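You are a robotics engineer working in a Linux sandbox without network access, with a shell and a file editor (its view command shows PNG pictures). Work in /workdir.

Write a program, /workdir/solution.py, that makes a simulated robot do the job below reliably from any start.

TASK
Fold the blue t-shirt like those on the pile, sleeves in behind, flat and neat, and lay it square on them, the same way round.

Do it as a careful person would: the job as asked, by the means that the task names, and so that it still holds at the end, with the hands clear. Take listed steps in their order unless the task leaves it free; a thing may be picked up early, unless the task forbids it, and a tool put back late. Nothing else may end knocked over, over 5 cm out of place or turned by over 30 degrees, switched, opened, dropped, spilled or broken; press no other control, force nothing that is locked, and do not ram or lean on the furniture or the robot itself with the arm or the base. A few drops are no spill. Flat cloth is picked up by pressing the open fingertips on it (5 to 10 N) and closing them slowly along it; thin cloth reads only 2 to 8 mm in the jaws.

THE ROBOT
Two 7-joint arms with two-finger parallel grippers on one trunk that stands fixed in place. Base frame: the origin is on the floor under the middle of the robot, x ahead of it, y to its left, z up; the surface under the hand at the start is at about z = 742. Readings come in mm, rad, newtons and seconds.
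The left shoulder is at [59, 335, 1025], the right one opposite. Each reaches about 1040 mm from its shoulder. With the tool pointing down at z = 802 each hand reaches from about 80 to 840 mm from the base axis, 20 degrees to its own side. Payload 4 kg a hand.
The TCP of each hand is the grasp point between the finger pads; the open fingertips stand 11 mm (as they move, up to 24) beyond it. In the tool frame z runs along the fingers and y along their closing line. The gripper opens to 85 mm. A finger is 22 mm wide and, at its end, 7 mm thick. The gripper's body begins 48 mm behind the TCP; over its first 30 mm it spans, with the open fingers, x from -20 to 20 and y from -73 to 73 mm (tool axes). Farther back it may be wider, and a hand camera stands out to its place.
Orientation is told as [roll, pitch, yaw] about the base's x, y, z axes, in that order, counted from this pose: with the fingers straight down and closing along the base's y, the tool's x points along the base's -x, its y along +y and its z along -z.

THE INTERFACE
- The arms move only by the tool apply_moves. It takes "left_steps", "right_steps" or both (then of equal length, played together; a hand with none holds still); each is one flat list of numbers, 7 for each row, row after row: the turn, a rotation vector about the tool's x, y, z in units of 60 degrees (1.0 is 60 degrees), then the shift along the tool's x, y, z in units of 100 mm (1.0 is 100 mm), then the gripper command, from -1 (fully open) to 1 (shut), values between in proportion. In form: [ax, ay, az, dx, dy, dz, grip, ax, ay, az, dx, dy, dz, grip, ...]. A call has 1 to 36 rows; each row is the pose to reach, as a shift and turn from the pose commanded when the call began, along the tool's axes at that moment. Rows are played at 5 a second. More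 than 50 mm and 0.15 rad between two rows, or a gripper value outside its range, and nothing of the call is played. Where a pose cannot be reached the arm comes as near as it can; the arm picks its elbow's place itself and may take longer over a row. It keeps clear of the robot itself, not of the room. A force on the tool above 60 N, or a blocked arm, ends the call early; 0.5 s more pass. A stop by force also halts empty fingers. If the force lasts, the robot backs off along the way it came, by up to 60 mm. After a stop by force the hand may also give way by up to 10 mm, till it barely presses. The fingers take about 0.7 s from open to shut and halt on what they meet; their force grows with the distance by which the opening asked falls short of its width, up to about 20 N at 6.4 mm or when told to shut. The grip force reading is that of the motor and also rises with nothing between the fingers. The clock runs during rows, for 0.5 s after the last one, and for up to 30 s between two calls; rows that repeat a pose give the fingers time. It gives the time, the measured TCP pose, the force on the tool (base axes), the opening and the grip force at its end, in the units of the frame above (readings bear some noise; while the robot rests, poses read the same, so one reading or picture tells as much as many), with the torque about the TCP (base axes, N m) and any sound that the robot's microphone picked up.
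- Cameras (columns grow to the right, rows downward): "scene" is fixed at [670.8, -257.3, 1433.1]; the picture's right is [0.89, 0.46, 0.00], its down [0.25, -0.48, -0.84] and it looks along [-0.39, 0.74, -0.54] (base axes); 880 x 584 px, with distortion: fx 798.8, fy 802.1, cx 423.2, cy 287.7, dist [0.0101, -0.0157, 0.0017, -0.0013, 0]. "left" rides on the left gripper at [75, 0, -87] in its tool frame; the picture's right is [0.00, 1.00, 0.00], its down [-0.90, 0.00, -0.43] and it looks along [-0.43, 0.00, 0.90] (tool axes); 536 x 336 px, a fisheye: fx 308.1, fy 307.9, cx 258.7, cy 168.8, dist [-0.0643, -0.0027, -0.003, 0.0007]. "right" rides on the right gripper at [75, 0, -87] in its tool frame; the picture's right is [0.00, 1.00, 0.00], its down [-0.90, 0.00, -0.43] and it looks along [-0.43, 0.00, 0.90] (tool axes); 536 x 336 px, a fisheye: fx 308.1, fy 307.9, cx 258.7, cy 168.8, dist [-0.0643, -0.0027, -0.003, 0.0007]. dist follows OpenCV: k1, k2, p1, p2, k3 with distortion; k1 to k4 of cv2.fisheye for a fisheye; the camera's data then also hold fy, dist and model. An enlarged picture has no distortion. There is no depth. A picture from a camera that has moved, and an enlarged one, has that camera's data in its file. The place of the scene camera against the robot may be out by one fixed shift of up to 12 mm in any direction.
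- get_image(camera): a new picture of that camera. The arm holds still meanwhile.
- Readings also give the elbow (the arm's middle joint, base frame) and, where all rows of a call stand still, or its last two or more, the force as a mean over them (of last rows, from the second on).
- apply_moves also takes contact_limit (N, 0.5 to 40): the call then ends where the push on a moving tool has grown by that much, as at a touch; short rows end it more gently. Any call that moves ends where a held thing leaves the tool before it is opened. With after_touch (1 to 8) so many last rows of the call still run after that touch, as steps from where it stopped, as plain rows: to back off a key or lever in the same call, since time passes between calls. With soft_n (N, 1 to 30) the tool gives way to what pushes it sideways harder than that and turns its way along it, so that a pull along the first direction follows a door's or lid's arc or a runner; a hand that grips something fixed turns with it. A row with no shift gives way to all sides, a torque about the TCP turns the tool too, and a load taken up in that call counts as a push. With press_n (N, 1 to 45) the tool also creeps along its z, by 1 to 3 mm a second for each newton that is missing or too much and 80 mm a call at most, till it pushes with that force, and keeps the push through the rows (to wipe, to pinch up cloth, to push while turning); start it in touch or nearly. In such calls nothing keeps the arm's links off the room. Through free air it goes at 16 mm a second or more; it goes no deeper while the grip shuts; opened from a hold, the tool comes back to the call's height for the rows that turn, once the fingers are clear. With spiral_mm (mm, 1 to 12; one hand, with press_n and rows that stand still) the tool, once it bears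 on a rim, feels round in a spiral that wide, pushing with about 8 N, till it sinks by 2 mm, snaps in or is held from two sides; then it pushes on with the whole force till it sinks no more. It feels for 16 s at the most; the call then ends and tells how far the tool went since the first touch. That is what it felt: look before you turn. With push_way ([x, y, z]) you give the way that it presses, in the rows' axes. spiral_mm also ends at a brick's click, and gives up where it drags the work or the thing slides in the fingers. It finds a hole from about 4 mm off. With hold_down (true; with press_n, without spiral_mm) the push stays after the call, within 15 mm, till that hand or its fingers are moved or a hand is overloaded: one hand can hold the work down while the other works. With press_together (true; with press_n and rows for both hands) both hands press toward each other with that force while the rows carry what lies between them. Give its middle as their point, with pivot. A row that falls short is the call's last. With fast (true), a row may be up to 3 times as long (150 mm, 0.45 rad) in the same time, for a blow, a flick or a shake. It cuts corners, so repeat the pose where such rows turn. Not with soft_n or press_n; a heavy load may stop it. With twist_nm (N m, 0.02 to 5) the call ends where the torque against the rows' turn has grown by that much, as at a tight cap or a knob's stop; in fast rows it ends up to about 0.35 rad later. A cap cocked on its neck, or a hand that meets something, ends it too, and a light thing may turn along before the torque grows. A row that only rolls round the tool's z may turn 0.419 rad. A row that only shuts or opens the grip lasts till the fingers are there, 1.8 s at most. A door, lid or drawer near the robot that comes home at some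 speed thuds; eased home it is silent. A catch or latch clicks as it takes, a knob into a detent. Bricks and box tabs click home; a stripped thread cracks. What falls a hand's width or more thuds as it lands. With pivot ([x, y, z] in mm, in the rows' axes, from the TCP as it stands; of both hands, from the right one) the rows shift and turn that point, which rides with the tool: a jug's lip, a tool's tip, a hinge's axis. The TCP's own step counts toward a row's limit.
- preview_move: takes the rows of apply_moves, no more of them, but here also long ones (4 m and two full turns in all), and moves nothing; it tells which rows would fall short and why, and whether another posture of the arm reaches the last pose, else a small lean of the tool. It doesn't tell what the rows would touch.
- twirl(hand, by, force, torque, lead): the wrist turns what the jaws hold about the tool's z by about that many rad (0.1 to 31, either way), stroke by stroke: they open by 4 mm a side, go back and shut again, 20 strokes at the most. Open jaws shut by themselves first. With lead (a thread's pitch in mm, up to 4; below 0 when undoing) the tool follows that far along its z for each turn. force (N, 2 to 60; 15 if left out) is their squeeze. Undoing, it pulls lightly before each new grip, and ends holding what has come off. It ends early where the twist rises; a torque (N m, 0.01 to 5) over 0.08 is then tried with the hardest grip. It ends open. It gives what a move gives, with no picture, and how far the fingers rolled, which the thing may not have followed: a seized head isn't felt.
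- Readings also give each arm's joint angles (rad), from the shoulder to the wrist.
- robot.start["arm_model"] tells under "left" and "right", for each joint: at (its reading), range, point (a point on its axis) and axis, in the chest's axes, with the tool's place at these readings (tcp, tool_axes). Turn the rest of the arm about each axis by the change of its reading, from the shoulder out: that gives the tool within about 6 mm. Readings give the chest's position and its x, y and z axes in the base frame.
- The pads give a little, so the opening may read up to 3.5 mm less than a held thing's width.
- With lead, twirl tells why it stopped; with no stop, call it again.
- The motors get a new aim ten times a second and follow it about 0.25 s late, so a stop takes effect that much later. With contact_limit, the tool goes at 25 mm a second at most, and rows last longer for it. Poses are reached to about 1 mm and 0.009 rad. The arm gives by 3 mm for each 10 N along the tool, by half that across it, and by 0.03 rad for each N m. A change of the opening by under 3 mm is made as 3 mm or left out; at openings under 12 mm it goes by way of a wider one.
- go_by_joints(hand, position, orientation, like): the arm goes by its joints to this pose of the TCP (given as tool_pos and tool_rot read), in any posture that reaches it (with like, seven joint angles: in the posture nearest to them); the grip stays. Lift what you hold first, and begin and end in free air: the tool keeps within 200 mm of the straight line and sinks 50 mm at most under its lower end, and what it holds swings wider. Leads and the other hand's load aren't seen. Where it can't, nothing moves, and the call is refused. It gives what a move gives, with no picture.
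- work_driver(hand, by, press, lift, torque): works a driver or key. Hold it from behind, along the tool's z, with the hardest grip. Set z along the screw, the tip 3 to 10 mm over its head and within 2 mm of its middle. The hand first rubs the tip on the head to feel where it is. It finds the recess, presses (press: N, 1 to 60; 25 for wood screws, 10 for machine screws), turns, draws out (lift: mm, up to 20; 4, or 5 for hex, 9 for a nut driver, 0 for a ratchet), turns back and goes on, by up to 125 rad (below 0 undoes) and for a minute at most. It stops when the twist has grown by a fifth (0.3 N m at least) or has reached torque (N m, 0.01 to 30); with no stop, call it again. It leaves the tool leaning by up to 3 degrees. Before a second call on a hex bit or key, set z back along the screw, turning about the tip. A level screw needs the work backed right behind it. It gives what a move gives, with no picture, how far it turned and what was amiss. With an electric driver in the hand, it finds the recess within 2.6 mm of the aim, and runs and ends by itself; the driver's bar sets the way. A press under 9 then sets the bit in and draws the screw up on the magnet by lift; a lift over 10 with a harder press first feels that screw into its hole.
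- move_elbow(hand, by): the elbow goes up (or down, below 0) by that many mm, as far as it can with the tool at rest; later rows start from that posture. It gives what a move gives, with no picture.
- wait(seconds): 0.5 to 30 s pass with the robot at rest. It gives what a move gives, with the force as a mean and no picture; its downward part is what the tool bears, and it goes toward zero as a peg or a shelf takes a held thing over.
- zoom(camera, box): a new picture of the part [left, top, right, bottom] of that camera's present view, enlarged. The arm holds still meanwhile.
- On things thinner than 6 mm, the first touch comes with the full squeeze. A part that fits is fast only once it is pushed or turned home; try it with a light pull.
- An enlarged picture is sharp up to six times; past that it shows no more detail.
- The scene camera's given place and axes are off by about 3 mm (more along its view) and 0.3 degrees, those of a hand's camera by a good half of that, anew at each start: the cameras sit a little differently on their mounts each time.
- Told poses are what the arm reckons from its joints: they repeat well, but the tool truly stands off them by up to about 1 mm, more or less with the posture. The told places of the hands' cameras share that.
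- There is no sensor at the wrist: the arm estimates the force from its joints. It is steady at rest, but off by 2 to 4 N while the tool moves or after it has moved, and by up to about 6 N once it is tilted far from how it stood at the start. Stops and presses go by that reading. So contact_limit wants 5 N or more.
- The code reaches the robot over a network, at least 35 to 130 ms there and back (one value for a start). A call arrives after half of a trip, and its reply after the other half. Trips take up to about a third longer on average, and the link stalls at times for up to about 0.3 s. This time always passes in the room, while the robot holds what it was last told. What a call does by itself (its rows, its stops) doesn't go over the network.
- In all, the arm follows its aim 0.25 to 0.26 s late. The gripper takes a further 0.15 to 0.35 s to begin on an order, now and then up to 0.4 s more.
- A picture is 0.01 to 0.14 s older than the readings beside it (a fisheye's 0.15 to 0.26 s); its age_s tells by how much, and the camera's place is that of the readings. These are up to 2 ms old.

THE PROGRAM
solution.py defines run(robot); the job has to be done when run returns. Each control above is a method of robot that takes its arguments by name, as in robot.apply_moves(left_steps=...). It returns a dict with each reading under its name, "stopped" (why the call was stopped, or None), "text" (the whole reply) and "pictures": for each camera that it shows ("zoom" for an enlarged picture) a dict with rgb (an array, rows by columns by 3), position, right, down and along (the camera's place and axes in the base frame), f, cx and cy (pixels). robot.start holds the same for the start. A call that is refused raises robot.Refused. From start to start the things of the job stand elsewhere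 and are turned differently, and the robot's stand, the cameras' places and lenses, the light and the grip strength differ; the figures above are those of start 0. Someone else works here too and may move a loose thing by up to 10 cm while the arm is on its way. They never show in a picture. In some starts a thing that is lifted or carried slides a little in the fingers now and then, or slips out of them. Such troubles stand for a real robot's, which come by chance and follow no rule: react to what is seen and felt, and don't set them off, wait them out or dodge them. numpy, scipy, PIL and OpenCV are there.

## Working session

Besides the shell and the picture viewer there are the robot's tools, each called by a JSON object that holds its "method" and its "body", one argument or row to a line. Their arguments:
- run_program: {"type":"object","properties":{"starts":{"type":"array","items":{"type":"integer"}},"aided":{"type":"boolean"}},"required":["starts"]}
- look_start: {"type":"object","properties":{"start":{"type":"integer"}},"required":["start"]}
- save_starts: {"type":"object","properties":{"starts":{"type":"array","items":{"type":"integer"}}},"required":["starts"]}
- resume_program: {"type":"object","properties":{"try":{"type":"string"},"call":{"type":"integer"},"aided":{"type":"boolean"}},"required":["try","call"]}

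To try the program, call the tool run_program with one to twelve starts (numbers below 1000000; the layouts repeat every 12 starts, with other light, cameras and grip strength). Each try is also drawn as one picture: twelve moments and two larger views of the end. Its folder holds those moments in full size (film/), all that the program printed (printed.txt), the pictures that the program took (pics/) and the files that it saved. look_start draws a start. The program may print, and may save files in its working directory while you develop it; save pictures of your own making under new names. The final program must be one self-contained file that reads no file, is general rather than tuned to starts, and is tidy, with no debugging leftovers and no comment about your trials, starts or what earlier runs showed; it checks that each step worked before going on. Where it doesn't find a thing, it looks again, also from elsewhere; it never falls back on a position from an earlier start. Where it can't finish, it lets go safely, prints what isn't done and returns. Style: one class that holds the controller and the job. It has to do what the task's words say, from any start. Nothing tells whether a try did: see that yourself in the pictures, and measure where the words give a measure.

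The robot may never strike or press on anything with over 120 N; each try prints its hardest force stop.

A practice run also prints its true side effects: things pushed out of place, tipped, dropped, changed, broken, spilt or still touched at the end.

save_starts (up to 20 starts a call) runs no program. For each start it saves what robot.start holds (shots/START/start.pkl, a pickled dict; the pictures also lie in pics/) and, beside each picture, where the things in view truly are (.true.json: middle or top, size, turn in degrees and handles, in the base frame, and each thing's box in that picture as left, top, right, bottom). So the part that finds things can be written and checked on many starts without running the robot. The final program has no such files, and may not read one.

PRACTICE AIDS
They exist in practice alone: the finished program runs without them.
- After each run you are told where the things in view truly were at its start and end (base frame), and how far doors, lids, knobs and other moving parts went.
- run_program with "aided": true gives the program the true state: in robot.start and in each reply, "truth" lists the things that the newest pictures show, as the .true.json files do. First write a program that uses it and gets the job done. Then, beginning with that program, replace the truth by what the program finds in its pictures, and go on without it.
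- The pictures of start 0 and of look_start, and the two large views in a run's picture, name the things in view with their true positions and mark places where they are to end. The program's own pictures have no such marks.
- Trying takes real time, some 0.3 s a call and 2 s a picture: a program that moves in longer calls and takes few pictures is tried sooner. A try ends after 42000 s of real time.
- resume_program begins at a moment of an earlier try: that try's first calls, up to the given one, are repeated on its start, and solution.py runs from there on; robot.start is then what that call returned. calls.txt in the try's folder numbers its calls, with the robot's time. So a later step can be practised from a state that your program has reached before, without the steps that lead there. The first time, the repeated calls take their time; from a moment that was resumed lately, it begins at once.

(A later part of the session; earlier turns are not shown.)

```bash
cd /workdir; cat dev/hooks.py; cat dev/sim.py; cat loc mk; cat dev/ed.py dev/tt.py dev/tv.py dev/tv2.py dev/strip.py dev/sheet.py
```

```text
# ---- development log
import time as _time, builtins as _b
_log = open("log.txt", "w", buffering=1); _t0 = _time.time(); _n = [0]
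def _p(self, *a): _b.print(f"[{_time.time()-_t0:.0f} t={self.reading['time']:.1f}]", *a, file=_log)
def _r(v):
    if isinstance(v, np.ndarray) and v.size > 20: return "mask"
    if isinstance(v, dict): return {k[0]: _r(x) for k, x in v.items()} if "rgb" not in v else "pic"
    if isinstance(v, (tuple, list)): return [_r(x) for x in v]
    if isinstance(v, np.ndarray): return [int(x) for x in v.ravel() if x == x]
    return round(float(v), 2) if isinstance(v, (float, np.floating)) else v
def _wrap(name, after=None):
    f = getattr(Folder, name)
    def g(self, *a, **k):
        if after is None: _p(self, ">", name, *_r(a))
        try: out = f(self, *a, **k)
        except Trouble as e: _p(self, "TROUBLE in", name, e); raise
        if after: after(self, out, *a, **k)
        return out
    setattr(Folder, name, g)
def _mv(self, out, *a, **k):
    L = self.reading
    _p(self, "  mv", *(f"{h[0]}{_r(self.pose[h])} F{L[h+'_wrist_force'][1]:.0f},{L[h+'_wrist_force'][2]:.0f} w{L[h+'_width']}" for h in HANDS if any(h in l for l in a)), "" if out else ("CUT", L["stopped"], [v for k, v in L.items() if "reach" in k]), L.get("sound", ""))
_last = {}
def _save(self, shape, polys=(), hands=HANDS):
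    vs = [top_view(_last[h], TABLE + 3) for h in hands]; w = [s[..., None] * (1e3 if i == 0 else 1.) for i, (v, s) in enumerate(vs)]
    im = (sum(v * x for (v, s), x in zip(vs, w)) / (sum(w) + 1e-6)).astype(np.uint8)[..., ::-1].copy()
    for P, c in ((rim(shape), (0, 0, 255)), *((p, (0, 255, 0)) for p in polys)): cv2.polylines(im, [np.round((P - ORIGIN) / CELL)[:, ::-1].astype(np.int32)], True, c, 1)
    c = int((self.middle - ORIGIN[1]) / CELL); r = int((self.near - 40 - ORIGIN[0]) / CELL); im = im[r:r + 320, c - 200:c + 200][::-1, ::-1].copy()
    cv2.putText(im, f"{self.reading['time']:.0f}", (2, 14), 0, .5, (0, 0, 255)); cv2.imwrite(f"top_{_n[0]:02d}.png", im)
def _see(self, out, hands=HANDS): _n[0] += 1; _p(self, "see", _n[0], "area", int(area(out[0]) / 1000), "ring", out[1], _r(out[2])); _save(self, out[0], hands=hands)
Folder.note = lambda self, *a: _p(self, *_r(a))
def _fit(self, out, shape, *a): _p(self, "fit", *_r(out)); _save(self, shape, [out[0] + OUTLINE @ axes(out[1])])
def _pl(self, out, *a, **k): _p(self, "pile", *_r((self.pile, self.pile_angle, self.size, self.top)))
def _plan(self, out, *a): _p(self, "plan", *_r((self.near, self.far, self.right, self.left, self.middle, self.station)))
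for _k in "pinch trail shake_out hang lay_out tuck_near_side tuck_far_side lay_on_pile push_pile".split(): _wrap(_k)
for _k, _f in dict(move=_mv, see_shirt=_see, fit_outline=_fit, find_pile=_pl, measure_pile=_pl, locate_pile=_pl, plan_room=_plan).items(): _wrap(_k, _f)
import os as _os
if _os.environ.get("STOP"):
    def _stop(self, *a): raise SystemExit
    setattr(Folder, _os.environ["STOP"], _stop)
for _kv in _os.environ.get("SET", "").split():
    globals()[_kv.split("=")[0]] = float(_kv.split("=")[1])
def _pictures(self, hands=HANDS):
    self.reading = self.robot.wait(seconds=0.5); said = set()
    for hand in hands:
        reply = self.robot.get_image(camera=hand); _last[hand] = reply["pictures"][hand]
        for T in reply.get("truth", ()):
            if "own_corners" in T and not said: said.add(1); _p(self, "  truth", {k: np.round(v).astype(int).tolist() for k, v in T.items() if k in ("own_corners", "neck", "size", "centre")})
    return [_last[h] for h in hands]
Folder.pictures = _pictures
_CAP = dict(shake_out=150, lay_from_corners=205, trail=175)
def _cap(name):
    f = getattr(Folder, name)
    def g(self, *a, **k):
        if self.reading["time"] - self.robot.start["time"] > _CAP[name] and "truth" in self.robot.start: raise KeyboardInterrupt
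        return f(self, *a, **k)
    setattr(Folder, name, g)
for _k in _CAP: _cap(_k)
def run(robot):
    try: Folder(robot).run()
    except KeyboardInterrupt: print("capped")
    except Exception:
        import traceback; print(traceback.format_exc()[-600:])
"""local stand-in for the robot: python3 dev/sim.py START... [k=v]"""
import sys, os, pickle, json, time, runpy, numpy as np, cv2
sys.path.insert(0, '/workdir/dev')
from scipy.spatial.transform import Rotation as Rot
from kin import Arm
from cloth import Cloth, HALF
from cam import project
cv2.setNumThreads(1)
D = np.diag([-1., 1, -1]); HS = ("left", "right"); TZ = 742.
LAY = [(-300,225,530,30,-83,573,462),(-1160,180,437,-744,-100,438,-415),(-650,180,428,-248,-84,411,185),(-250,225,549,146,-110,512,587),(-850,270,626,-512,-110,495,-110),(-250,230,579,155,-91,557,566),(-700,330,556,-334,-88,585,144),(-860,180,518,-572,-72,421,-10),(-650,180,462,-347,-84,454,178),(-1160,280,553,-707,-90,598,-402),(-700,330,631,-270,-91,620,142),(-250,235,564,156,-83,528,592)]
PILE = np.array([(-136,-175),(136,-175),(136,153),(88,161),(72,175),(0,163),(-72,175),(-88,161),(-136,153)], float)
def ext(w): return 11 + np.sqrt(57.15 ** 2 - (w / 2 - 5) ** 2) - 43.4
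def segd(a, b, c, d):
    t = np.linspace(0, 1, 9)[:, None]; return np.linalg.norm((a + t * (b - a))[:, None] - (c + t * (d - c))[None], axis=2).min()
def paint(u, v):
    r = np.hypot(u, v); return np.where(((r < 36) & (r > 11))[..., None], [225, 195, 70], np.where(((abs(u) < 88) & (abs(v + 58) < 11) & (np.sin(u / 3.2) > -.5))[..., None], [200, 200, 210], [50, 95, 138]))
class Sim:
    class Refused(Exception): pass
    def __init__(s, n, slip=0., move=0., pics=1, limit=400., dense=0, flat=0, **kw):
        s.limit = limit; s.rec = 1; s.track = []; s.grasps = []; s.dense = dense
        s.n = n; s.rng = rng = np.random.default_rng(n); s.slip, s.move, s.save = slip, move, pics
        s.d = d = pickle.load(open(f'/workdir/shots/{n % 12}/start.pkl', 'rb')); y0, x0, px, py, yaw, hx, hy = LAY[n % 12]
        s.lo, s.hi = np.array([x0, y0]), np.array([x0 + 750, y0 + 1500]); s.pile = np.array([px, py, np.radians(yaw + 90)]); s.pile0 = s.pile.copy()
        s.c = c = Cloth(**{"KB": float(rng.choice([2000, 4000, 7000])), "KD": 8., **kw}); c.set(TLO=[*s.lo, 0.], THI=[*s.hi, 0.])
        s.arm = {h: Arm(d["arm_model"][h], np.array(d["chest position"])) for h in HS}
        s.q = {h: np.array(d[h + "_joint angles"]) for h in HS}; s.cmd = {h: s.arm[h].fk(s.q[h])[:2] for h in HS}
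        s.p = {h: s.cmd[h][0].copy() for h in HS}; s.R = {h: s.cmd[h][1] for h in HS}; s.w = {h: 85. for h in HS}; s.wc = dict(s.w); s.F = {h: np.zeros(3) for h in HS}; s.Fc = {h: 0. for h in HS}
        s.att = {h: None for h in HS}; s.err = {h: np.zeros(3) for h in HS}; s.t = s.awake = 0.; s.still = 0; s.k = 0; s.warned = {}; s.maxF = 0; s.film = []
        s.camerr = {h: (rng.normal(0, 1.2, 3), Rot.from_rotvec(rng.normal(0, .002, 3)).as_matrix()) for h in HS}
        s.heap(hx, hy)
        if flat: a = rng.choice([-1, 1]) * np.pi / 2 + rng.normal(0, .1); c.X[:, :2] = Rot.from_rotvec([0, 0, a]).apply(np.c_[c.uv[:, 1] - 320, -c.uv[:, 0], c.uv[:, 0] * 0])[:, :2] + [x0 + 370, max(0, py + 560)]; c.X[:, 2] = 2
        s.sync_pile(); s.start = s.read(); s.start["arm_model"] = d["arm_model"]; s.start["pictures"] = {}
        s.fing = {85: cv2.imread('/workdir/runs/006_start7/pics/049_right.png'), 45: cv2.imread('/workdir/runs/006_start19/pics/035_right.png')}
        for k, im in s.fing.items():
            m = (im.astype(int).sum(2) < 95) & (np.arange(336)[:, None] > 195) & (abs(np.arange(536) - 263) < (np.arange(336)[:, None] - 195) * 1.2 + 135) & (abs(np.arange(536) - 263) > (95 if k == 85 else 40))
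            s.fing[k] = cv2.morphologyEx(cv2.morphologyEx(m.astype(np.uint8), cv2.MORPH_OPEN, np.ones((5, 5))), cv2.MORPH_CLOSE, np.ones((15, 15))) > 0
    def heap(s, hx, hy):
        c, rng = s.c, s.rng; f = f'/workdir/sim/heap{s.n % 40}.npy'
        if not os.path.exists(f):
            r = np.random.default_rng(s.n % 40); c.set(TLO=[-3e3, -3e3, 0], THI=[3e3, 3e3, 0]); c.X[:, :2] = c.uv * [r.choice([-1, 1]), 1]; c.X[:, 2] = 2
            for rep in range(2):
                i = [int(r.integers(len(c.uv)))]
                for to, T in (([0, 0, 800], 2.5), ([*r.normal(0, 40, 2), 130], 1.3)):
                    a = c.X[i, :3].copy()
                    for j in range(int(T * 50)): c.advance(i, a + (to - a) * (j + 1) / int(T * 50))
                for j in range(50): c.advance()
            np.save(f, c.X[:, :3]); c.set(TLO=[*s.lo, 0.], THI=[*s.hi, 0.])
        X = np.load(f); X[:, :2] -= (X.min(0) + X.max(0))[:2] / 2; c.X[:, :3] = Rot.from_rotvec([0, 0, rng.uniform(0, 6.3)]).apply(X) + [hx, max(hy, s.pile[1] + 350), 0]; c.V[:] = 0
    def sync_pile(s, old=None):
        a = s.pile[2]; s.c.set(BC=[*(s.pile if old is None else old)[:2], 0.], BU=[np.cos(a), np.sin(a), 0], BV=[-np.sin(a), np.cos(a), 0], BL=178., BWD=140., BD=[0., 0, 0] if old is None else [*(s.pile - old)[:2] / 32, 0])
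    def local(s, P):
        a = s.pile[2]; return (np.asarray(P)[..., :2] - s.pile[:2]) @ np.array([[np.cos(a), -np.sin(a)], [np.sin(a), np.cos(a)]])
    def warn(s, k, *a):
        if s.t - s.warned.get(k, -9) > 5: print(f"!! {s.t:.1f} {k}", *a)
        s.warned[k] = s.t
    def tick(s, goal):
        c = s.c; X = c.X[:, :3] + [0, 0, TZ]; idx, tgt, own = [], [], []; old = s.pile.copy(); near = False
        for h in HS:
            p, R = goal[h]; p = p + s.err[h]; w0 = s.w[h]; w = s.w[h] = w0 + np.clip(s.wc[h] - w0, -2.4, 2.4); s.Fc[h] = 0
            for sg in (-1, 1):
                tip = p + ext(w) * R[:, 2] + sg * (w / 2 + 3) * R[:, 1]; low = tip[2] - 11 * abs(R[2, 0]); l = s.local(tip); pen = np.array([182, 143]) + 5 - abs(l); floor = TZ
                if low < TZ + 40 and pen.min() > 0:
                    if pen.min() < 12 and low < TZ + 33:
                        k = np.argmin(pen); n = np.zeros(2); n[k] = -np.sign(l[k]); m = (l[0] * n[1] - l[1] * n[0]); f = pen[k] / (1 + m * m / 130 ** 2); a = s.pile[2]
                        s.pile = s.pile + [*(np.array([[np.cos(a), -np.sin(a)], [np.sin(a), np.cos(a)]]) @ n * f), m * f / 130 ** 2]
                    else: floor = TZ + 40
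                elif pen.min() > 0: floor = TZ + 40
                if low < floor + 30 and (tip[:2] > s.lo).all() and (tip[:2] < s.hi).all():
                    floor += min(6, .5 * (np.abs(X[:, :2] - tip[:2]).max(1) < 11).sum()) * (s.att[h] is None); s.Fc[h] = max(s.Fc[h], (floor - low) / .3)
            s.maxF = max(s.maxF, s.Fc[h]); p = p + [0, 0, s.Fc[h] * .3]; s.p[h], s.R[h] = p, R; tip = p + ext(w) * R[:, 2]
            if w < w0 and s.att[h] is None and w0 > 8 and s.wc[h] < 8:
                L = (X - tip) @ R; m = (abs(L[:, 0]) < 14) & (abs(L[:, 1]) < w0 / 2 + 4) & (L[:, 2] < 12) & (L[:, 2] > -40)
                if s.Fc[h] < .5: m &= L[:, 2] < -5
                i = np.flatnonzero(m)[:60]
                if len(i): s.att[h] = (i, L[i], w0, c.uv[i].mean(0)); s.note(h, i)
                else: s.att[h] = (i, L[i], w0, None)
            if s.att[h] is not None and len(s.att[h][0]) and tip[2] > 900 and s.rng.random() < s.slip / 50:
                print(f"!! {s.t:.1f} slip", h); s.att[h] = (np.zeros(0, int), np.zeros((0, 3)), 0, None); s.lost = h
            if s.att[h] is not None and w > w0 and w > 9: s.att[h] = None; s.calm = 20; s.still = 0
            if s.att[h] is not None and len(s.att[h][0]):
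                i, L, wa, _ = s.att[h]; f = min(1, max(w, 5) / wa); M = L.copy(); M[:, 1] *= f; M[:, 2] = np.minimum(L[:, 2], -2) - (1 - f) * np.maximum(0, abs(L[:, 1]).max() - abs(L[:, 1]))
                idx += list(i); T = tip + M @ R.T - [0, 0, TZ]; T[:, 2] = np.maximum(T[:, 2], 2); tgt += list(T); own += [h] * len(i)
        if (old != s.pile).any(): near = (abs(s.local(X)) < [195, 155]).all(1).any()
        s.sync_pile(old); tgt = np.array(tgt).reshape(-1, 3)
        if near or len(idx) and abs(tgt - c.X[idx, :3]).max() > .02: s.still = 0
        if s.still < 25:
            s.calm = getattr(s, 'calm', 0) - 1; c.set(DRAG=120. if s.calm > 0 else .8)
            f = c.advance(idx, tgt); s.awake += .02; s.still = s.still + 1 if np.percentile(abs(c.V[:, :3]), 99) < 25 else 0
            for h in HS: s.F[h] = .7 * s.F[h] + .3 * 1.5 * f[np.array(own) == h].sum(0) if h in own else np.zeros(3)
            if c.X[:, 2].min() < -730: s.warn("floor")
        s.t += .02; s.n_t = getattr(s, 'n_t', 0) + 1
        if s.rec and s.n_t % 10 == 0: s.track.append((s.t, c.X[:, :3].astype(np.float16), [s.p[h] + ext(s.w[h]) * s.R[h][:, 2] - [0, 0, TZ] for h in HS], [s.w[h] for h in HS], s.pile.copy()))
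        if s.t > s.limit: raise TimeoutError
    def note(s, h, i):
        U = s.c.uv[i]; out = []
        while len(U):
            m = np.linalg.norm(U - U[0], axis=1) < 60; u = U[m].mean(0); U = U[~m]; d = np.linalg.norm(s.c.uv[s.c.key[:4]] - u, axis=1)
            out.append(["h-", "h+", "s+", "s-"][np.argmin(d)] if d.min() < 45 else "%d,%d" % tuple(u))
        s.grasps.append(h[0] + ":" + "&".join(out)); print(f"{s.t:.0f} grasp", s.grasps[-1])
    def frames(s, h, q):
        p, R, P, A = s.arm[h].fk(q); w = p - 310 * R[:, 2]; sh = np.array([60, 330 * (1 if h == "left" else -1), 1025.]); el = P[3] + A[3] * ((w - P[3]) @ A[3])
        return [(sh, el, 50), (el, w, 45), (w, p - 130 * R[:, 2], 45), (p + R @ [0, -40, -70], p + R @ [0, 40, -70], 30), (p + R @ [0, 0, -100], p + R @ [80, 0, -95], 25), (p - 50 * R[:, 2], p + 10 * R[:, 2], 22)]
    def check(s):
        A, B = (s.frames(h, s.q[h]) for h in HS); d = min((segd(*a[:2], *b[:2]) - a[2] - b[2], i, j) for i, a in enumerate(A) for j, b in enumerate(B))
        if d[0] < 25: s.warn("arms close", np.round(d), [np.round(s.p[h]) for h in HS])
        for h, C in zip(HS, (A, B)):
            if min(min(a[2], b[2]) - r for a, b, r in C[1:5]) < TZ + 3: s.warn("arm low", h, np.round(s.p[h]))
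            if s.p[h][0] > s.hi[0] - 10: s.warn("wall", h)
    def read(s, stopped=None):
        r = {"stopped": stopped, "time": round(s.t, 2), "text": "", "chest position": s.d["chest position"], "chest axes": s.d["chest axes"]}
        for h in HS:
            held = s.att[h] is not None and len(s.att[h][0]); n = 1 + (held and np.ptp(s.c.uv[s.att[h][0]], axis=0).max() > 70)
            r.update({h + "_tool_pos": list(s.p[h]), h + "_tool_rot": list(Rot.from_matrix(s.R[h] @ D).as_euler("xyz")), h + "_width": round(max(s.w[h], 2.6 * n if held else 0), 1), h + "_finger_force": 20. * (s.w[h] < 3),
                      h + "_wrist_force": list(s.F[h] + [0, 0, s.Fc[h]] + s.rng.normal(0, .8, 3)), h + "_joint angles": list(s.q[h])})
        return r
    def follow(s, h, p, R):
        g = s.q[h].copy(); g[2] *= .9; q, n = s.arm[h].ik(p, R, g, margin=0.0)
        if n > .01: s.warn("unreach", h, np.round(p), round(n, 3), np.round(q, 2))
        elif abs(q - s.q[h]).max() > .8: s.warn("jump", h, np.round(p), np.round(s.q[h], 2), np.round(q, 2))
        return q, n
    def apply_moves(s, left_steps=None, right_steps=None, fast=False, contact_limit=None):
        rows = {h: np.array(r).reshape(-1, 7) for h, r in zip(HS, (left_steps, right_steps)) if r is not None}; n = len(next(iter(rows.values()))); base = dict(s.cmd); stop = None; extra = {}; s.lost = None
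< truncated lines 188-197 >
...[k, 3:6] * 100, R @ Rot.from_rotvec(r[k, :3] * np.pi / 3).as_matrix(); q, e = s.follow(h, p, R)
                if e > .02: extra[h + " hand out of reach, approached as far as the arm can"] = "row"; p, R = s.arm[h].fk(q)[:2]
                T = max(T, abs(q - s.q[h]).max() / .9); s.q[h] = q; s.cmd[h] = (p, R); wc[h] = (1 - r[k, 6]) * 42.5; d = np.linalg.norm(p - prev[h][0])
                if contact_limit: T = max(T, d / 25)
                if d < 1.2 and abs(wc[h] - s.wc[h]) > 1: T = max(T, 1.2)
                s.wc[h] = wc[h]
            m = int(round(T / .02)); rv = {h: Rot.from_matrix(prev[h][1].T @ s.cmd[h][1]).as_rotvec() for h in HS}
            RR = {h: prev[h][1] @ Rot.from_rotvec(np.outer(np.arange(1, m + 1) / m, rv[h])).as_matrix() for h in HS}
            for j in range(m):
                g = {h: (prev[h][0] + (s.cmd[h][0] - prev[h][0]) * (j + 1) / m, RR[h][j]) for h in HS}; s.smooth(g)
                if max(s.Fc.values()) > 60 or contact_limit and max(s.Fc[h] - F0[h] for h in rows) > contact_limit: stop = "force" if max(s.Fc.values()) > 60 else "contact"
                if s.lost: stop = "held thing left the tool"
                if stop: s.cmd = dict(s.flt) if stop != "held thing left the tool" else g; break
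            if k % 2 == 0 or k == n - 1: s.check()
            if stop or extra: break
        for j in range(30): s.smooth(s.cmd)
        if stop == "force": s.warn("FORCE STOP", [np.round(s.p[h]) for h in HS])
        s.snap(); return {**s.read(stop), **extra}
    def smooth(s, g):
        if not hasattr(s, "flt"): s.flt = dict(g)
        s.flt = {h: (s.flt[h][0] + .2 * (g[h][0] - s.flt[h][0]), g[h][1]) for h in HS}; s.tick(s.flt)
    def go_by_joints(s, hand, position, orientation, like=None):
        p, R = np.array(position), Rot.from_euler("xyz", orientation).as_matrix() @ D; q, n = s.arm[hand].ik(p, R, like)
        if n > .01: print("!! refused jump", hand, position); raise s.Refused("unreachable")
        s.t += 2 + abs(q - s.q[hand]).max() * 2; s.q[hand] = q; s.cmd[hand] = (p, R); s.flt = dict(s.cmd); s.smooth(s.cmd); s.check(); return s.read()
    def wait(s, seconds):
        for j in range(int(seconds * 50)): s.smooth(s.cmd)
        return s.read()
    def geometry(s):
        c = s.c; X = c.X[:, :3] + [0, 0, TZ]; T = c.tri; n = np.cross(X[T[:, 1]] - X[T[:, 0]], X[T[:, 2]] - X[T[:, 0]]); vn = np.zeros_like(X)
        for k in range(3): np.add.at(vn, T[:, k], n)
        vn /= np.linalg.norm(vn, axis=1)[:, None] + 1e-9; A = np.zeros((len(T), 3, 4)); A[..., 0] = (.4 + .65 * abs(vn @ [-.3, .3, .9]))[T]; A[..., 1:3] = (c.uv - [0, 450])[T]
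        a = s.pile[2]; P = s.pile[:2] + PILE[:, ::-1] @ np.array([[np.cos(a), np.sin(a)], [-np.sin(a), np.cos(a)]]); tr, at = [], []
        for i in range(len(P)):
            for f0, f1 in ((0, .25), (.25, .5), (.5, .75), (.75, 1)):
                u, v = (P[i] + f * (P[i - 1] - P[i]) for f in (f0, f1)); m = s.pile[:2]; um, vm = (u + m) / 2, (v + m) / 2
                for t in ((u, v, um), (v, vm, um), (um, vm, m)): tr.append([[*x, 781] for x in t]); at.append([[.97, s.local(x)[1], s.local(x)[0] + 15, 1] for x in t])
                tr += [[[*u, 781], [*v, 781], [*u, 744]], [[*v, 744], [*v, 781], [*u, 744]]]; at += [[[.35, 0, 0, 0]] * 3] * 2
        return X[T], n, A, np.array(tr), np.array(at, float)
    def shade(s, o): return o[..., :1] * np.where(o[..., 3:] > .5, paint(o[..., 1], o[..., 2]), [50, 95, 138])
    def get_image(s, camera):
        h = camera; R = s.R[h]; pic = {k: v for k, v in s.d["pictures"]["left"].items() if k != "rgb"}
        dn, al = np.array([-.9019, 0, -.432]), np.array([-.432, 0, .9019]); pic.update(position=s.p[h] + R @ [75, 0, -87], right=R[:, 1], down=R @ dn, along=R @ al)
        e, E = s.camerr[h]; true = dict(pic, position=pic["position"] + R @ e, **{k: R @ E @ R.T @ pic[k] for k in ("right", "down", "along")})
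        if not hasattr(s, "rays"):
            u, v = np.meshgrid((np.arange(536) - pic["cx"]) / pic["f"], (np.arange(336) - pic["cy"]) / pic["fy"]); r = np.hypot(u, v) + 1e-9; t = r.copy(); k = pic["dist"]
            for _ in range(12): t = r / (1 + t ** 2 * (k[0] + t ** 2 * (k[1] + t ** 2 * (k[2] + t ** 2 * k[3]))))
            s.rays = np.stack([u / r * np.sin(t), v / r * np.sin(t), np.cos(t)], -1).astype(np.float32)
        d = s.rays @ np.array([true["right"], true["down"], true["along"]], np.float32); C = true["position"]; t = (TZ - C[2]) / np.minimum(d[..., 2], -1e-4); x, y = C[0] + t * d[..., 0], C[1] + t * d[..., 1]
        im = np.full((336, 536, 3), 120, np.float32); inx = x > s.lo[0]; im[inx & (y > s.lo[1]) & (y < s.hi[1])] = (200, 180, 150); im[inx & (y < s.lo[1] - 50)] = (95, 115, 150); im[inx & (y > s.hi[1] + 50)] = (50, 48, 48); im[x > s.hi[0]] = (110, 50, 35)
        W, n, A, tr, at = s.geometry(); A[..., 3] = (np.einsum("ij,ij->i", n, C - W[:, 0]) > 0)[:, None]; W = np.r_[W, tr]; A = np.r_[A, at]
        uv = project(true, W); ok = (uv > -5000).all((1, 2)); o, z = s.c.draw(np.concatenate([uv, np.linalg.norm(W - C, axis=2)[..., None]], 2)[ok], A[ok]); m = z < 1e8; im[m] = s.shade(o[m])
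        for k, (a, b, r) in enumerate(s.frames(HS[h == "left"], s.q[HS[h == "left"]])):
            for P in a + np.linspace(0, 1, 14)[:, None] * (b - a):
                u = project(true, P)
                if u[0] > -5000: cv2.circle(im, (int(u[0]), int(u[1])), int(300 * r / np.linalg.norm(P - C)), (190, 180, 180) if k < 3 else (12, 10, 10), -1)
        im[s.fing[85 if s.w[h] > 65 else 45]] = (10, 7, 7); im = cv2.GaussianBlur(im, (0, 0), .8) + s.rng.standard_normal(im.shape, np.float32) * 3
        pic["rgb"] = np.clip(im, 0, 255).astype(np.uint8); s.k += 1
        if s.save > 1: cv2.imwrite(f"{s.k:03d}_{h}.png", pic["rgb"][..., ::-1])
        if s.move and s.k == 2 and s.rng.random() < s.move:
            dxy = s.rng.normal(0, 40, 2)
            if s.rng.random() < .5: s.c.X[:, :2] += [dxy[0], abs(dxy[1])]
            else: s.pile[:2] += [dxy[0], -abs(dxy[1])]; s.pile0 = s.pile.copy()
        s.snap(True); return {**s.read(), "pictures": {h: pic}}
    def snap(s, force=False):
        if not s.save or not (force or s.dense) or s.film and s.film[-1][0] > s.awake - (.5 if force else 2.5): return
        W, n, A, tr, at = s.geometry(); A[..., 3] = (n[:, 2] > 0)[:, None]; back = A[..., 3] < .5; W = np.r_[W, tr]; A[..., 0] *= np.where(back, 1.25, 1); A = np.r_[A, at]; yc = s.lo[1] + 750 + np.clip(-(s.lo[1] + 750), -150, 150)
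        f = lambda W: np.stack([180 - (W[..., 1] - yc) / 4, 200 - (W[..., 0] - s.lo[0]) / 4 - (W[..., 2] - TZ) / 16, -W[..., 2]], -1)
        o, z = s.c.draw(f(W), A); im = np.where((z < 1e8)[..., None], s.shade(o), [200, 180, 150])[:212, :360].clip(0, 255).astype(np.uint8)[..., ::-1].copy()
        cv2.rectangle(im, *(tuple(f(np.array([*p, TZ]))[:2].astype(int).tolist()) for p in (s.lo, s.hi)), (0, 0, 0))
        for h, col in zip(HS, ((0, 0, 255), (0, 160, 0))): cv2.circle(im, tuple(f(s.p[h])[:2].astype(int).tolist()), 4, col, -1 if s.w[h] < 9 else 1)
        cv2.putText(im, f"{s.t:.0f}", (2, 26), 0, .5, (0, 0, 0)); s.film.append((s.awake, im))
    def verdict(s):
        c = s.c; L = s.local(c.X[:, :2]); lo, hi = L.min(0), L.max(0); neck = L[c.key[4]]; T = c.tri; X = c.X[:, :3]; chest = np.linalg.norm(c.uv[T].mean(1) - [0, 450], axis=1) < 110
        up = np.cross(X[T[:, 1]] - X[T[:, 0]], X[T[:, 2]] - X[T[:, 0]])[chest, 2]; dp = s.pile - s.pile0; e = np.r_[-186 - lo[0], hi[0] - 186, -143 - lo[1], hi[1] - 143]
        ok = e.max() < 15 and e.min() > -25 and (up > 0).mean() > .95 and abs(neck[1]) < 25 and neck[0] > 130 and np.hypot(*dp[:2]) < 50
        return f"RESULT {s.n} {'OK' if ok else 'bad'} t={s.t:.0f} awake={s.awake:.0f} over(near,far,right,left)={np.round(e).astype(int).tolist()} neck={np.round(neck).astype(int).tolist()} up={(up > 0).mean():.2f} top={X[:, 2].max():.0f} pile={np.hypot(*dp[:2]):.0f}/{np.degrees(dp[2]):.0f} maxF={s.maxF:.0f} KB={c.get('KB')[0]:.0f}"
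if __name__ == "__main__":
    import traceback
    kw = dict((a.split("=")[0], a.split("=")[1]) for a in sys.argv[1:] if "=" in a); prog = kw.pop("prog", "/workdir/solution.py"); kw = {k: float(v) for k, v in kw.items()}; out = sys.stdout
    for n in [int(a) for a in sys.argv[1:] if "=" not in a]:
        d = f"/workdir/sim/{n}"; os.system(f"rm -rf {d}; mkdir -p {d}"); os.chdir(d); sys.stdout = open("out.txt", "w", buffering=1); t = time.time(); s = Sim(n, **kw)
        try: runpy.run_path(prog)["run"](s)
        except (TimeoutError, SystemExit): pass
        except Exception: print("!! " + traceback.format_exc())
        s.snap(True); v = s.verdict(); print(v); sys.stdout = out; print(v, f"wall={time.time() - t:.0f}", "warn:", sorted(s.warned), "EXC" if "Traceback" in open("out.txt").read() else "", " ".join(s.grasps) if os.environ.get("G") else "", flush=True)
        pickle.dump((s.track, s.c.tri, s.c.uv, s.lo, s.hi), open('track.pkl', 'wb')); ims = [f[1] for f in s.film]; np.save('film.npy', ims)
        for k in range(0, len(ims), 30):
            part = ims[k:k + 30]; part += [part[0] * 0] * (-len(part) % 5); cv2.imwrite(f"film{k // 30}.png", np.vstack([np.hstack(part[i:i + 5]) for i in range(0, len(part), 5)]))
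#!/bin/bash
# loc "starts" [k=v...]: local runs on 2 cores
/workdir/mk; S=$1; shift; export OMP_NUM_THREADS=1 OPENBLAS_NUM_THREADS=1; cp /workdir/dev/prog.py /tmp/prog$$.py
echo $S | tr ' ' '\n' | xargs -P2 -I{} python3 /workdir/dev/sim.py {} prog=/tmp/prog$$.py "$@"
#!/bin/bash
cat /workdir/dev/core.py /workdir/dev/hooks.py > /workdir/dev/prog.py
class Ed:
    def __init__(s,f='/workdir/dev/core.py'): s.f=f; s.s=open(f).read()
    def rep(s,a,b,n=1):
        assert s.s.count(a)==n,(a,s.s.count(a)); s.s=s.s.replace(a,b)
    def between(s,a,b,new):
        assert s.s.count(a)==1,(a,s.s.count(a)); i=s.s.index(a); j=s.s.index(b,i+1); s.s=s.s[:i]+new+s.s[j:]
    def save(s): open(s.f,'w').write(s.s)
"""tt.py RUN... : the top_NN.png of remote runs, one row each -> v/s.png"""
import sys,glob,cv2,numpy as np,os
n=int(os.environ.get('N',8)); W=1600//n; H=W*320//400; rows=[]
for d in sys.argv[1:]:
    fs=sorted(glob.glob(f'/workdir/runs/{d}/top_*.png') or glob.glob(f'/workdir/runs/{d}/*/top_*.png'))[int(os.environ.get('LO',1)):][:int(os.environ.get('M',99))]
    ims=[cv2.resize(cv2.imread(f),(W,H),interpolation=cv2.INTER_AREA) for f in fs]
    for im,f in zip(ims,fs): cv2.putText(im,d.split('start')[1]+':'+f[-6:-4],(2,H-4),0,.45,(0,0,0))
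    while ims and len(ims)%n: ims.append(ims[0]*0)
    rows+=[np.hstack(ims[i:i+n]) for i in range(0,len(ims),n)]
cv2.imwrite('/workdir/v/s.png',np.vstack(rows))
"""tv.py START T0 T1 N : top + side views of a local run -> v/a.png"""
import sys,pickle,numpy as np,cv2
tr,T,uv,lo,hi=pickle.load(open(f'/workdir/sim/{sys.argv[1]}/track.pkl','rb')); t0,t1,n=map(float,sys.argv[2:5]); ts=np.array([r[0] for r in tr]); cols=[]
yc=np.mean(tr[np.argmin(abs(ts-t1))][1][:,1].astype(float))
for t in np.linspace(t0,t1,int(n)):
    t,X,H,W,pile=tr[np.argmin(abs(ts-t))]; X=X.astype(float); N=np.cross(X[T[:,1]]-X[T[:,0]],X[T[:,2]]-X[T[:,0]]); N/=np.linalg.norm(N,axis=1)[:,None]+1e-9; ims=[]
    for f,k,sg in ((lambda P:np.stack([150-(P[...,1]-yc)/3.6,290-P[...,0]/3.6],-1),2,1),(lambda P:np.stack([P[...,0]/3.6,215-P[...,2]/3.6],-1),1,-1)):
        im=np.full((270 if k==2 else 225,300,3),225,np.uint8); Q=f(X)
        cv2.rectangle(im,*(tuple(f(np.array([*p,0])).astype(int).tolist()) for p in (lo,hi)),(0,0,0))
        for i in np.argsort(sg*X[T,k].mean(1)):
            b=.45+.55*abs(N[i]@[-.3,-.4,.86]); cv2.fillConvexPoly(im,(Q[T[i]]*8).astype(np.int32),tuple(float(b*c) for c in ((200,110,50) if N[i,k]*sg>0 else (120,200,120))),8,3)
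        for h,w,c in zip(H,W,((0,0,255),(0,120,0))): cv2.circle(im,tuple(f(h).astype(int).tolist()),4,c,-1 if w<9 else 1)
        ims.append(im)
    cv2.putText(ims[0],f"{t:.1f}",(2,14),0,.5,(0,0,0)); cols.append(np.vstack(ims))
cols+=[cols[0]*0]*(-len(cols)%6); cv2.imwrite('/workdir/v/a.png',np.vstack([np.hstack(cols[i:i+6]) for i in range(0,len(cols),6)]))
"""tv2.py START T0 T1 N : top + front (from robot) views of a local run -> v/a.png"""
import sys,pickle,numpy as np,cv2
tr,T,uv,lo,hi=pickle.load(open(f'/workdir/sim/{sys.argv[1]}/track.pkl','rb')); t0,t1,n=map(float,sys.argv[2:5]); ts=np.array([r[0] for r in tr]); cols=[]
yc=np.mean([r[1][:,1].astype(float).mean() for r in tr if t0<=r[0]<=t1]); key=[int(np.argmin(np.linalg.norm(uv-p,axis=1))) for p in ((-230,0),(230,0),(357,536),(-357,536))]
for t in np.linspace(t0,t1,int(n)):
    t,X,H,W,pile=tr[np.argmin(abs(ts-t))]; X=X.astype(float); N=np.cross(X[T[:,1]]-X[T[:,0]],X[T[:,2]]-X[T[:,0]]); N/=np.linalg.norm(N,axis=1)[:,None]+1e-9; ims=[]
    for f,k,sg in ((lambda P:np.stack([112-(P[...,1]-yc)/5,200-P[...,0]/5],-1),2,1),(lambda P:np.stack([112-(P[...,1]-yc)/5,175-P[...,2]/5],-1),0,-1)):
        im=np.full((170 if k==2 else 180,225,3),225,np.uint8); Q=f(X)
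        cv2.rectangle(im,*(tuple(f(np.array([*p,0])).astype(int).tolist()) for p in (lo,hi)),(0,0,0))
        for i in np.argsort(sg*X[T,k].mean(1)):
            b=.45+.55*abs(N[i]@[-.5,-.4,.76]); cv2.fillConvexPoly(im,(Q[T[i]]*8).astype(np.int32),tuple(float(b*c) for c in ((200,110,50) if N[i,k]*sg>0 else (120,200,120))),8,3)
        for h,w,c in zip(H,W,((0,0,255),(0,120,0))): cv2.circle(im,tuple(f(h).astype(int).tolist()),4,c,-1 if w<9 else 1)
        for j in key: cv2.circle(im,tuple(Q[j].astype(int).tolist()),2,(255,0,255),-1)
        ims.append(im)
    cv2.putText(ims[0],f"{t:.1f}",(2,14),0,.5,(0,0,0)); cols.append(np.vstack(ims))
cols+=[cols[0]*0]*(-len(cols)%8); cv2.imwrite('/workdir/v/a.png',np.vstack([np.hstack(cols[i:i+8]) for i in range(0,len(cols),8)]))
import sys,numpy as np,cv2
lo,n=int(sys.argv[1]),int(sys.argv[2]); rows=[]; W=min(300,1800//n); H=W*212//280
for s in sys.argv[3:]:
    f=np.load(f'/workdir/sim/{s}/film.npy'); f=f[min(lo,len(f)-1):][:n]; ims=[]
    for i in f:
        im=cv2.resize(i[:,40:320],(W,H),interpolation=cv2.INTER_AREA); im[:16,:30]=i[13:29,:30]; ims.append(im)
    cv2.putText(ims[0],s,(3,H-5),0,.6,(0,0,255),2); ims+=[ims[0]*0]*(n-len(ims)); rows.append(np.hstack(ims))
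cv2.imwrite('/workdir/v/a.png',np.vstack(rows))
import cv2,glob,sys,numpy as np,os
d=sys.argv[1]
if not os.path.isdir(d): d=glob.glob(f'/workdir/runs/{int(d):03d}_*')[0]
lo=int(sys.argv[2]) if len(sys.argv)>2 else 1; hi=int(sys.argv[3]) if len(sys.argv)>3 else 99999
nc=int(sys.argv[4]) if len(sys.argv)>4 else 3
W=1608//nc; H=W*336//536
ims=[]
for f in sorted(glob.glob(d+'/pics/*.png')):
    b=os.path.basename(f)
    if lo<=int(b.split('_')[0])<=hi:
        im=cv2.resize(cv2.imread(f),(W,H),interpolation=cv2.INTER_AREA); cv2.putText(im,b[:-4],(3,15),0,.5,(0,0,255),2); ims.append(im)
while len(ims)%nc: ims.append(ims[0]*0)
cv2.imwrite('/workdir/v/s.png',np.vstack([np.hstack(ims[i:i+nc]) for i in range(0,len(ims),nc)]))
```

View /workdir/start0/pics/000_scene.png

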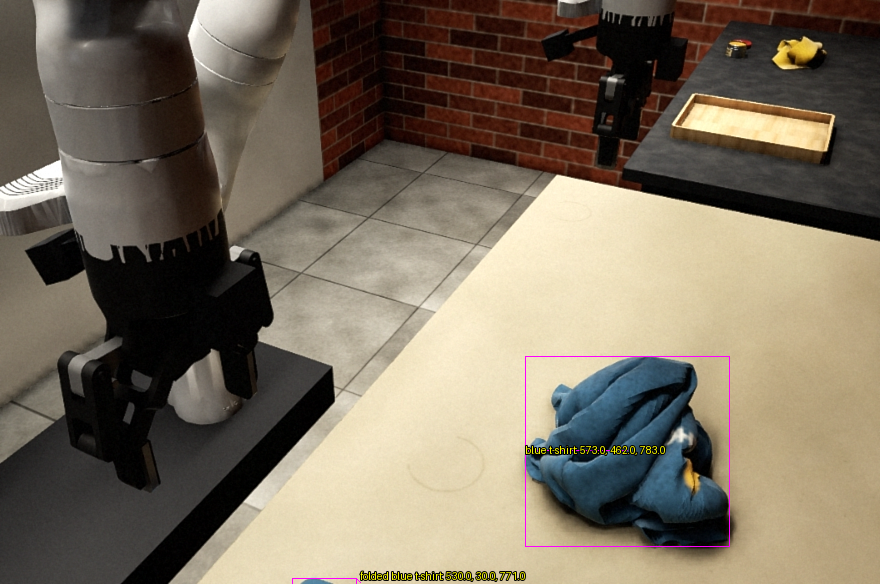

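```bash
cd /workdir; ls runs runs/010_start110 runs/010_start110/film; N=6 python3 dev/tt.py 010_start110 010_start111 010_start114; cat dev/cloth.py | head -170
```

```text
runs:
002_start2
003_start2
004_start4
004_start7
004_start8
006_start1
006_start13
006_start19
006_start31
006_start67
006_start7
006_start8
007_start7
008_start7
009_start110
009_start111
009_start114
009_start115
009_start116
009_start117
010_start110
010_start111
010_start114
010_start115
010_start116
010_start117

runs/010_start110:
calls.txt
film
film.png
log.txt
pics
printed.txt
solution.py
top_01.png
top_02.png
top_03.png
top_04.png
top_05.png
top_06.png
top_07.png
top_08.png
top_09.png
top_10.png

runs/010_start110/film:
00_0s.png
01_23s.png
02_36s.png
03_59s.png
04_85s.png
05_97s.png
06_119s.png
07_137s.png
08_167s.png
09_202s.png
10_230s.png
11_267s.png
import numpy as np, cv2
from scipy.spatial import Delaunay
from jit import Jit
SRC = '''
def broad():
    for i in range(N):
        q = X[i] * 0.04 + 200.0
        k = (int(q.x) * 7919 + int(q.y) * 613 + int(q.z) * 37) & 16383
        CELL[i] = k
        HEAD[k] = -1
    for i in range(N):
        k = CELL[i]
        NEXT[i] = HEAD[k]
        HEAD[k] = i
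    NP = 0
    for t in range(NT):
        a = T[t * 3]; b = T[t * 3 + 1]; c = T[t * 3 + 2]
        xa = X[a]; xb = X[b]; xc = X[c]; m = (xa + xb + xc) * 0.33333; vm = (V[a] + V[b] + V[c]) * 0.33333; um = (U[a] + U[b] + U[c]) * 0.33333
        n = cross(xb - xa, xc - xa); n = n / sqrt(dot(n, n) + 1e-6)
        lo = (min(min(xa, xb), xc) - H - 4.0) * 0.04 + 200.0; hi = (max(max(xa, xb), xc) + H + 4.0) * 0.04 + 201.0
        START[t] = NP
        if dot(hi - lo, hi - lo) < 80.0:
          for ix in range(int(lo.x), int(hi.x)):
            for iy in range(int(lo.y), int(hi.y)):
                for iz in range(int(lo.z), int(hi.z)):
                    k = (ix * 7919 + iy * 613 + iz * 37) & 16383
                    i = HEAD[k]
                    while i >= 0:
                        d = U[i] - um
                        if dot(d, d) > EXCL:
                            d = X[i] - m; dv = V[i] - vm; mar = H + 0.7 + sqrt(dot(dv, dv)) * TB
                            if dot(d, d) < (RT[t] + mar * 0.7) * (RT[t] + mar * 0.7) and abs(dot(d, n)) < mar and NP < 60000:
                                PAIR[NP] = i; NP += 1
                        i = NEXT[i]
    START[NT] = NP
    for i in range(N):
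        HEAD[CELL[i]] = -1
def collide():
    for t in range(NT):
        if START[t + 1] > START[t]:
            a = T[t * 3]; b = T[t * 3 + 1]; c = T[t * 3 + 2]
            xa = X[a]; e1 = X[b] - xa; e2 = X[c] - xa; n = cross(e1, e2); r = 1.0 / (dot(n, n) + 1.0)
            g1 = cross(e2, n) * r; g2 = cross(n, e1) * r
            for k in range(START[t], START[t + 1]):
                i = PAIR[k]; d = X[i] - xa
                wb = max(dot(d, g1), 0.0); wc = max(dot(d, g2), 0.0); r = 1.0 / max(wb + wc, 1.0); wb = wb * r; wc = wc * r
                d = d - e1 * wb - e2 * wc; l = dot(d, d)
                if l < H * H:
                    wa = 1.0 - wb - wc; l = sqrt(l) + 1e-4; d = d / l; pen = min((H - l) * KC, 0.25)
                    dv = X[i] - P[i] - (X[a] - P[a]) * wa - (X[b] - P[b]) * wb - (X[c] - P[c]) * wc
                    vn = dot(dv, d); dv = dv - d * vn; pen = max(pen - vn * 0.3, 0.0)
                    d = (d * pen - dv * min(0.7, MUC * pen / (sqrt(dot(dv, dv)) + 1e-6))) / (1.0 + wa * wa + wb * wb + wc * wc)
                    X[i] += d; X[a] -= d * wa; X[b] -= d * wb; X[c] -= d * wc
def step():
    for it in range(NS):
        if (it & 3) == 0:
            for i in range(N):
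                F[i] = G - V[i] * DRAG
            for k in range(NB):
                a = B[k * 4]; b = B[k * 4 + 1]; c = B[k * 4 + 2]; i = B[k * 4 + 3]; q = BW[k]
                wa = q.x; wb = q.y; wc = q.z; r = q.w; xa = X[a]; vm = V[a]
                d = ((X[b] - xa) * wb + (X[c] - xa) * wc + (X[i] - xa) * r) * KB + ((V[b] - vm) * wb + (V[c] - vm) * wc + (V[i] - vm) * r) * KD
                F[a] -= d * wa; F[b] -= d * wb; F[c] -= d * wc; F[i] -= d * r
        if (it & 15) == 0:
            broad()
        for i in range(N):
            q = X[i]; P[i] = q; X[i] = q + (V[i] + F[i] * DT) * DT
        for k in range(NE):
            a = E[k * 2]; b = E[k * 2 + 1]; xa = X[a]; xb = X[b]; d = xb - xa
            r = 0.5 - 0.5 * EL[k] / sqrt(dot(d, d) + 1e-6)
            d = d * max(r * KS, r * KCOMP)
            X[a] = xa + d; X[b] = xb - d
        collide()
        for k in range(NA):
            i = AI[k]; q = AP[k] + AV[k] * (it + 1); d = q - X[i]; AF[k] += d; X[i] = q
        for i in range(N):
            q = X[i]; pen = H * 0.4 - q.z
            if pen > 0.0 and pen < 40.0 and q.x > TLO.x and q.y > TLO.y and q.x < THI.x and q.y < THI.y:
                n = EZ; l = pen
                if q.x - TLO.x < l:
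                    l = q.x - TLO.x; n = EX * -1.0
                if q.y - TLO.y < l:
                    l = q.y - TLO.y; n = EY * -1.0
                if THI.y - q.y < l:
                    l = THI.y - q.y; n = EY
                if THI.x - q.x < l:
                    l = THI.x - q.x; n = EX
                l = min(l, 0.6); dv = q - P[i]; dv = dv - n * dot(dv, n)
                q = q + n * l - dv * min(1.0, MUT * l / (sqrt(dot(dv, dv)) + 1e-7))
            pen += BH
            if pen > 0.0:
                d = q - BC; wa = dot(d, BU); wb = dot(d, BV); wc = BL - abs(wa); r = BWD - abs(wb)
                if wc > 0.0 and r > 0.0:
                    n = EZ
                    if wc < pen:
                        pen = wc; n = BU * (wa / abs(wa))
                    if r < pen:
                        pen = r; n = BV * (wb / abs(wb))
                    pen = min(pen, 0.5); dv = q - P[i] - BD; dv = dv - n * dot(dv, n)
                    q = q + n * pen - dv * min(1.0, MUC * pen / (sqrt(dot(dv, dv)) + 1e-7))
            if q.z < -740.0:
                q = P[i]
            X[i] = q; V[i] = (q - P[i]) * IDT
        BC += BD
def raster():
    for t in range(RN):
        xa = RP[t * 3]; e1 = RP[t * 3 + 1] - xa; e2 = RP[t * 3 + 2] - xa
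        r = e1.x * e2.y - e1.y * e2.x
        lo = max(xa + min(min(e1, e2), 0.0), 0.0); hi = min(xa + max(max(e1, e2), 0.0) + 1.0, SIZE)
        if abs(r) > 1e-6:
            for iy in range(int(lo.y), int(hi.y)):
                for ix in range(int(lo.x), int(hi.x)):
                    wa = ix - xa.x; l = iy - xa.y; wb = (wa * e2.y - l * e2.x) / r; wc = (e1.x * l - e1.y * wa) / r
                    if wb > -0.001 and wc > -0.001 and wb + wc < 1.001:
                        l = (xa + e1 * wb + e2 * wc).z; k = iy * 536 + ix
                        if l < ZB[k]:
                            ZB[k] = l; RO[k] = RA[t * 3] * (1.0 - wb - wc) + RA[t * 3 + 1] * wb + RA[t * 3 + 2] * wc
'''
HALF = [(0, 0), (230, 0), (230, 372), (290, 385), (357, 536), (230, 595), (85, 640), (45, 622), (0, 618)]
def mesh(sp=18.0):
    out = np.array(HALF + [(-x, y) for x, y in HALF[-2:0:-1]], float); pts = []
    for a, b in zip(out, np.roll(out, -1, 0)):
        n = max(1, round(np.linalg.norm(b - a) / sp)); pts += [a + (b - a) * i / n for i in range(n)]
    c = out.astype(np.float32); rng = np.random.default_rng(0); nb = len(pts)
    for j in range(1, 50):
        for i in range(-25, 26):
            p = ((i + j % 2 / 2) * sp, j * sp * .866)
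            if cv2.pointPolygonTest(c, p, True) > .55 * sp: pts.append(np.array(p) + rng.normal(0, .8, 2))
    U = np.array(pts)
    for it in range(3):
        T = Delaunay(U).simplices; T = T[[cv2.pointPolygonTest(c, tuple(U[t].mean(0)), True) > 1 for t in T]]
        if it < 2:
            S = np.zeros_like(U); n = np.zeros(len(U))
            for k in range(3): np.add.at(S, T[:, k], U[T].sum(1) - U[T[:, k]]); np.add.at(n, T[:, k], 2)
            U[nb:] = .6 * U[nb:] + .4 * (S / n[:, None])[nb:]
    return U, T[np.argsort(U[T].mean(1) @ [1, 40])]
class Cloth(Jit):
    def __init__(s, sp=18.0, KB=12000., KD=12., MUC=.8, MUT=.7, H=5., KCOMP=.03, DRAG=.6):
        super().__init__(1 << 24); U, T = mesh(sp); s.uv, s.tri = U, T; N = len(U); ed = {}
        for t in T:
            for k in range(3): ed.setdefault(tuple(sorted((t[k], t[(k + 1) % 3]))), []).append(t[(k + 2) % 3])
        def colour(L):
            groups = []
            for e in L:
                for g, used in groups:
                    if not used & set(e): g.append(e); used |= set(e); break
                else: groups.append(([e], set(e)))
            return np.array([e for g, _ in groups for e in g])
        E = colour(list(ed)); B = colour([(*e, *o) for e, o in ed.items() if len(o) == 2])
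        W = np.array([np.linalg.svd(np.c_[U[b], np.ones(4)].T)[2][-1] for b in B])
        for k in "XPVFU": s.array(k, "v", N)
        for k, kind, n in (("CELL", "i", N), ("NEXT", "i", N), ("HEAD", "i", 16384), ("T", "i", T.size), ("START", "i", len(T) + 1), ("PAIR", "i", 60001), ("RT", "f", len(T)), ("B", "i", B.size), ("BW", "v", len(B)), ("E", "i", E.size), ("EL", "f", len(E)),
                           ("AI", "i", 200), ("AP", "v", 200), ("AV", "v", 200), ("AF", "v", 200), ("RP", "v", 15000), ("RA", "v", 15000), ("RO", "v", 536 * 336), ("ZB", "f", 536 * 336)): s.array(k, kind, n)
        s.HEAD[:] = -1; s.U[:, :2] = U; s.T[:] = T.ravel(); s.B[:] = B.ravel(); s.BW[:] = W; s.E[:] = E.ravel(); s.EL[:] = np.linalg.norm(U[E[:, 0]] - U[E[:, 1]], axis=1)
        s.RT[:] = np.linalg.norm(U[T] - U[T].mean(1)[:, None], axis=2).max(1); s.dt = dt = 1 / 1600
        s.set(N=N, NT=len(T), NB=len(B), NE=len(E), NA=0, NS=32, RN=0, DT=dt, IDT=1 / dt, H=H, TB=16 * dt, EXCL=(.95 * sp) ** 2, KC=.15, KS=1., KCOMP=KCOMP, KB=KB, KD=KD, MUC=MUC, MUT=MUT, DRAG=DRAG, G=[0, 0, -9810.],
              XY=[1., 1, 0], EZ=[0, 0, 1.], EX=[1., 0, 0], EY=[0, 1., 0], TLO=[0., -2000, 0], THI=[2000., 2000, 0], BH=40., BC=[5000., 0, 0], BU=[1., 0, 0], BV=[0, 1., 0], BL=188., BWD=145., BD=[0., 0, 0], SIZE=[536., 336, 0])
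        s.compile(SRC)
        s.key = [int(np.argmin(np.linalg.norm(U - p, axis=1))) for p in ((-230, 0), (230, 0), (357, 536), (-357, 536), (0, 620))]
    def advance(s, idx=(), target=None):
        """20 ms; idx vertices go to target (z from the table)"""
        n = len(idx); s.set(NA=n)
        if n: s.AI[:n] = idx; s.AP[:n] = s.X[idx]; s.AV[:n, :3] = (target - s.X[idx, :3]) / 32; s.AF[:n] = 0
        s.step()
        return -s.AF[:n, :3] / 32 / s.dt ** 2 * .16e-3 / len(s.uv)
    def draw(s, tris, attrs):
        n = len(tris); s.RP[:3 * n, :3] = tris.reshape(-1, 3); s.RA[:3 * n] = attrs.reshape(-1, 4); s.set(RN=n); s.ZB[:] = 1e9; s.RO[:] = 0; s.raster()
        return s.RO.reshape(336, 536, 4), s.ZB.reshape(336, 536)
```

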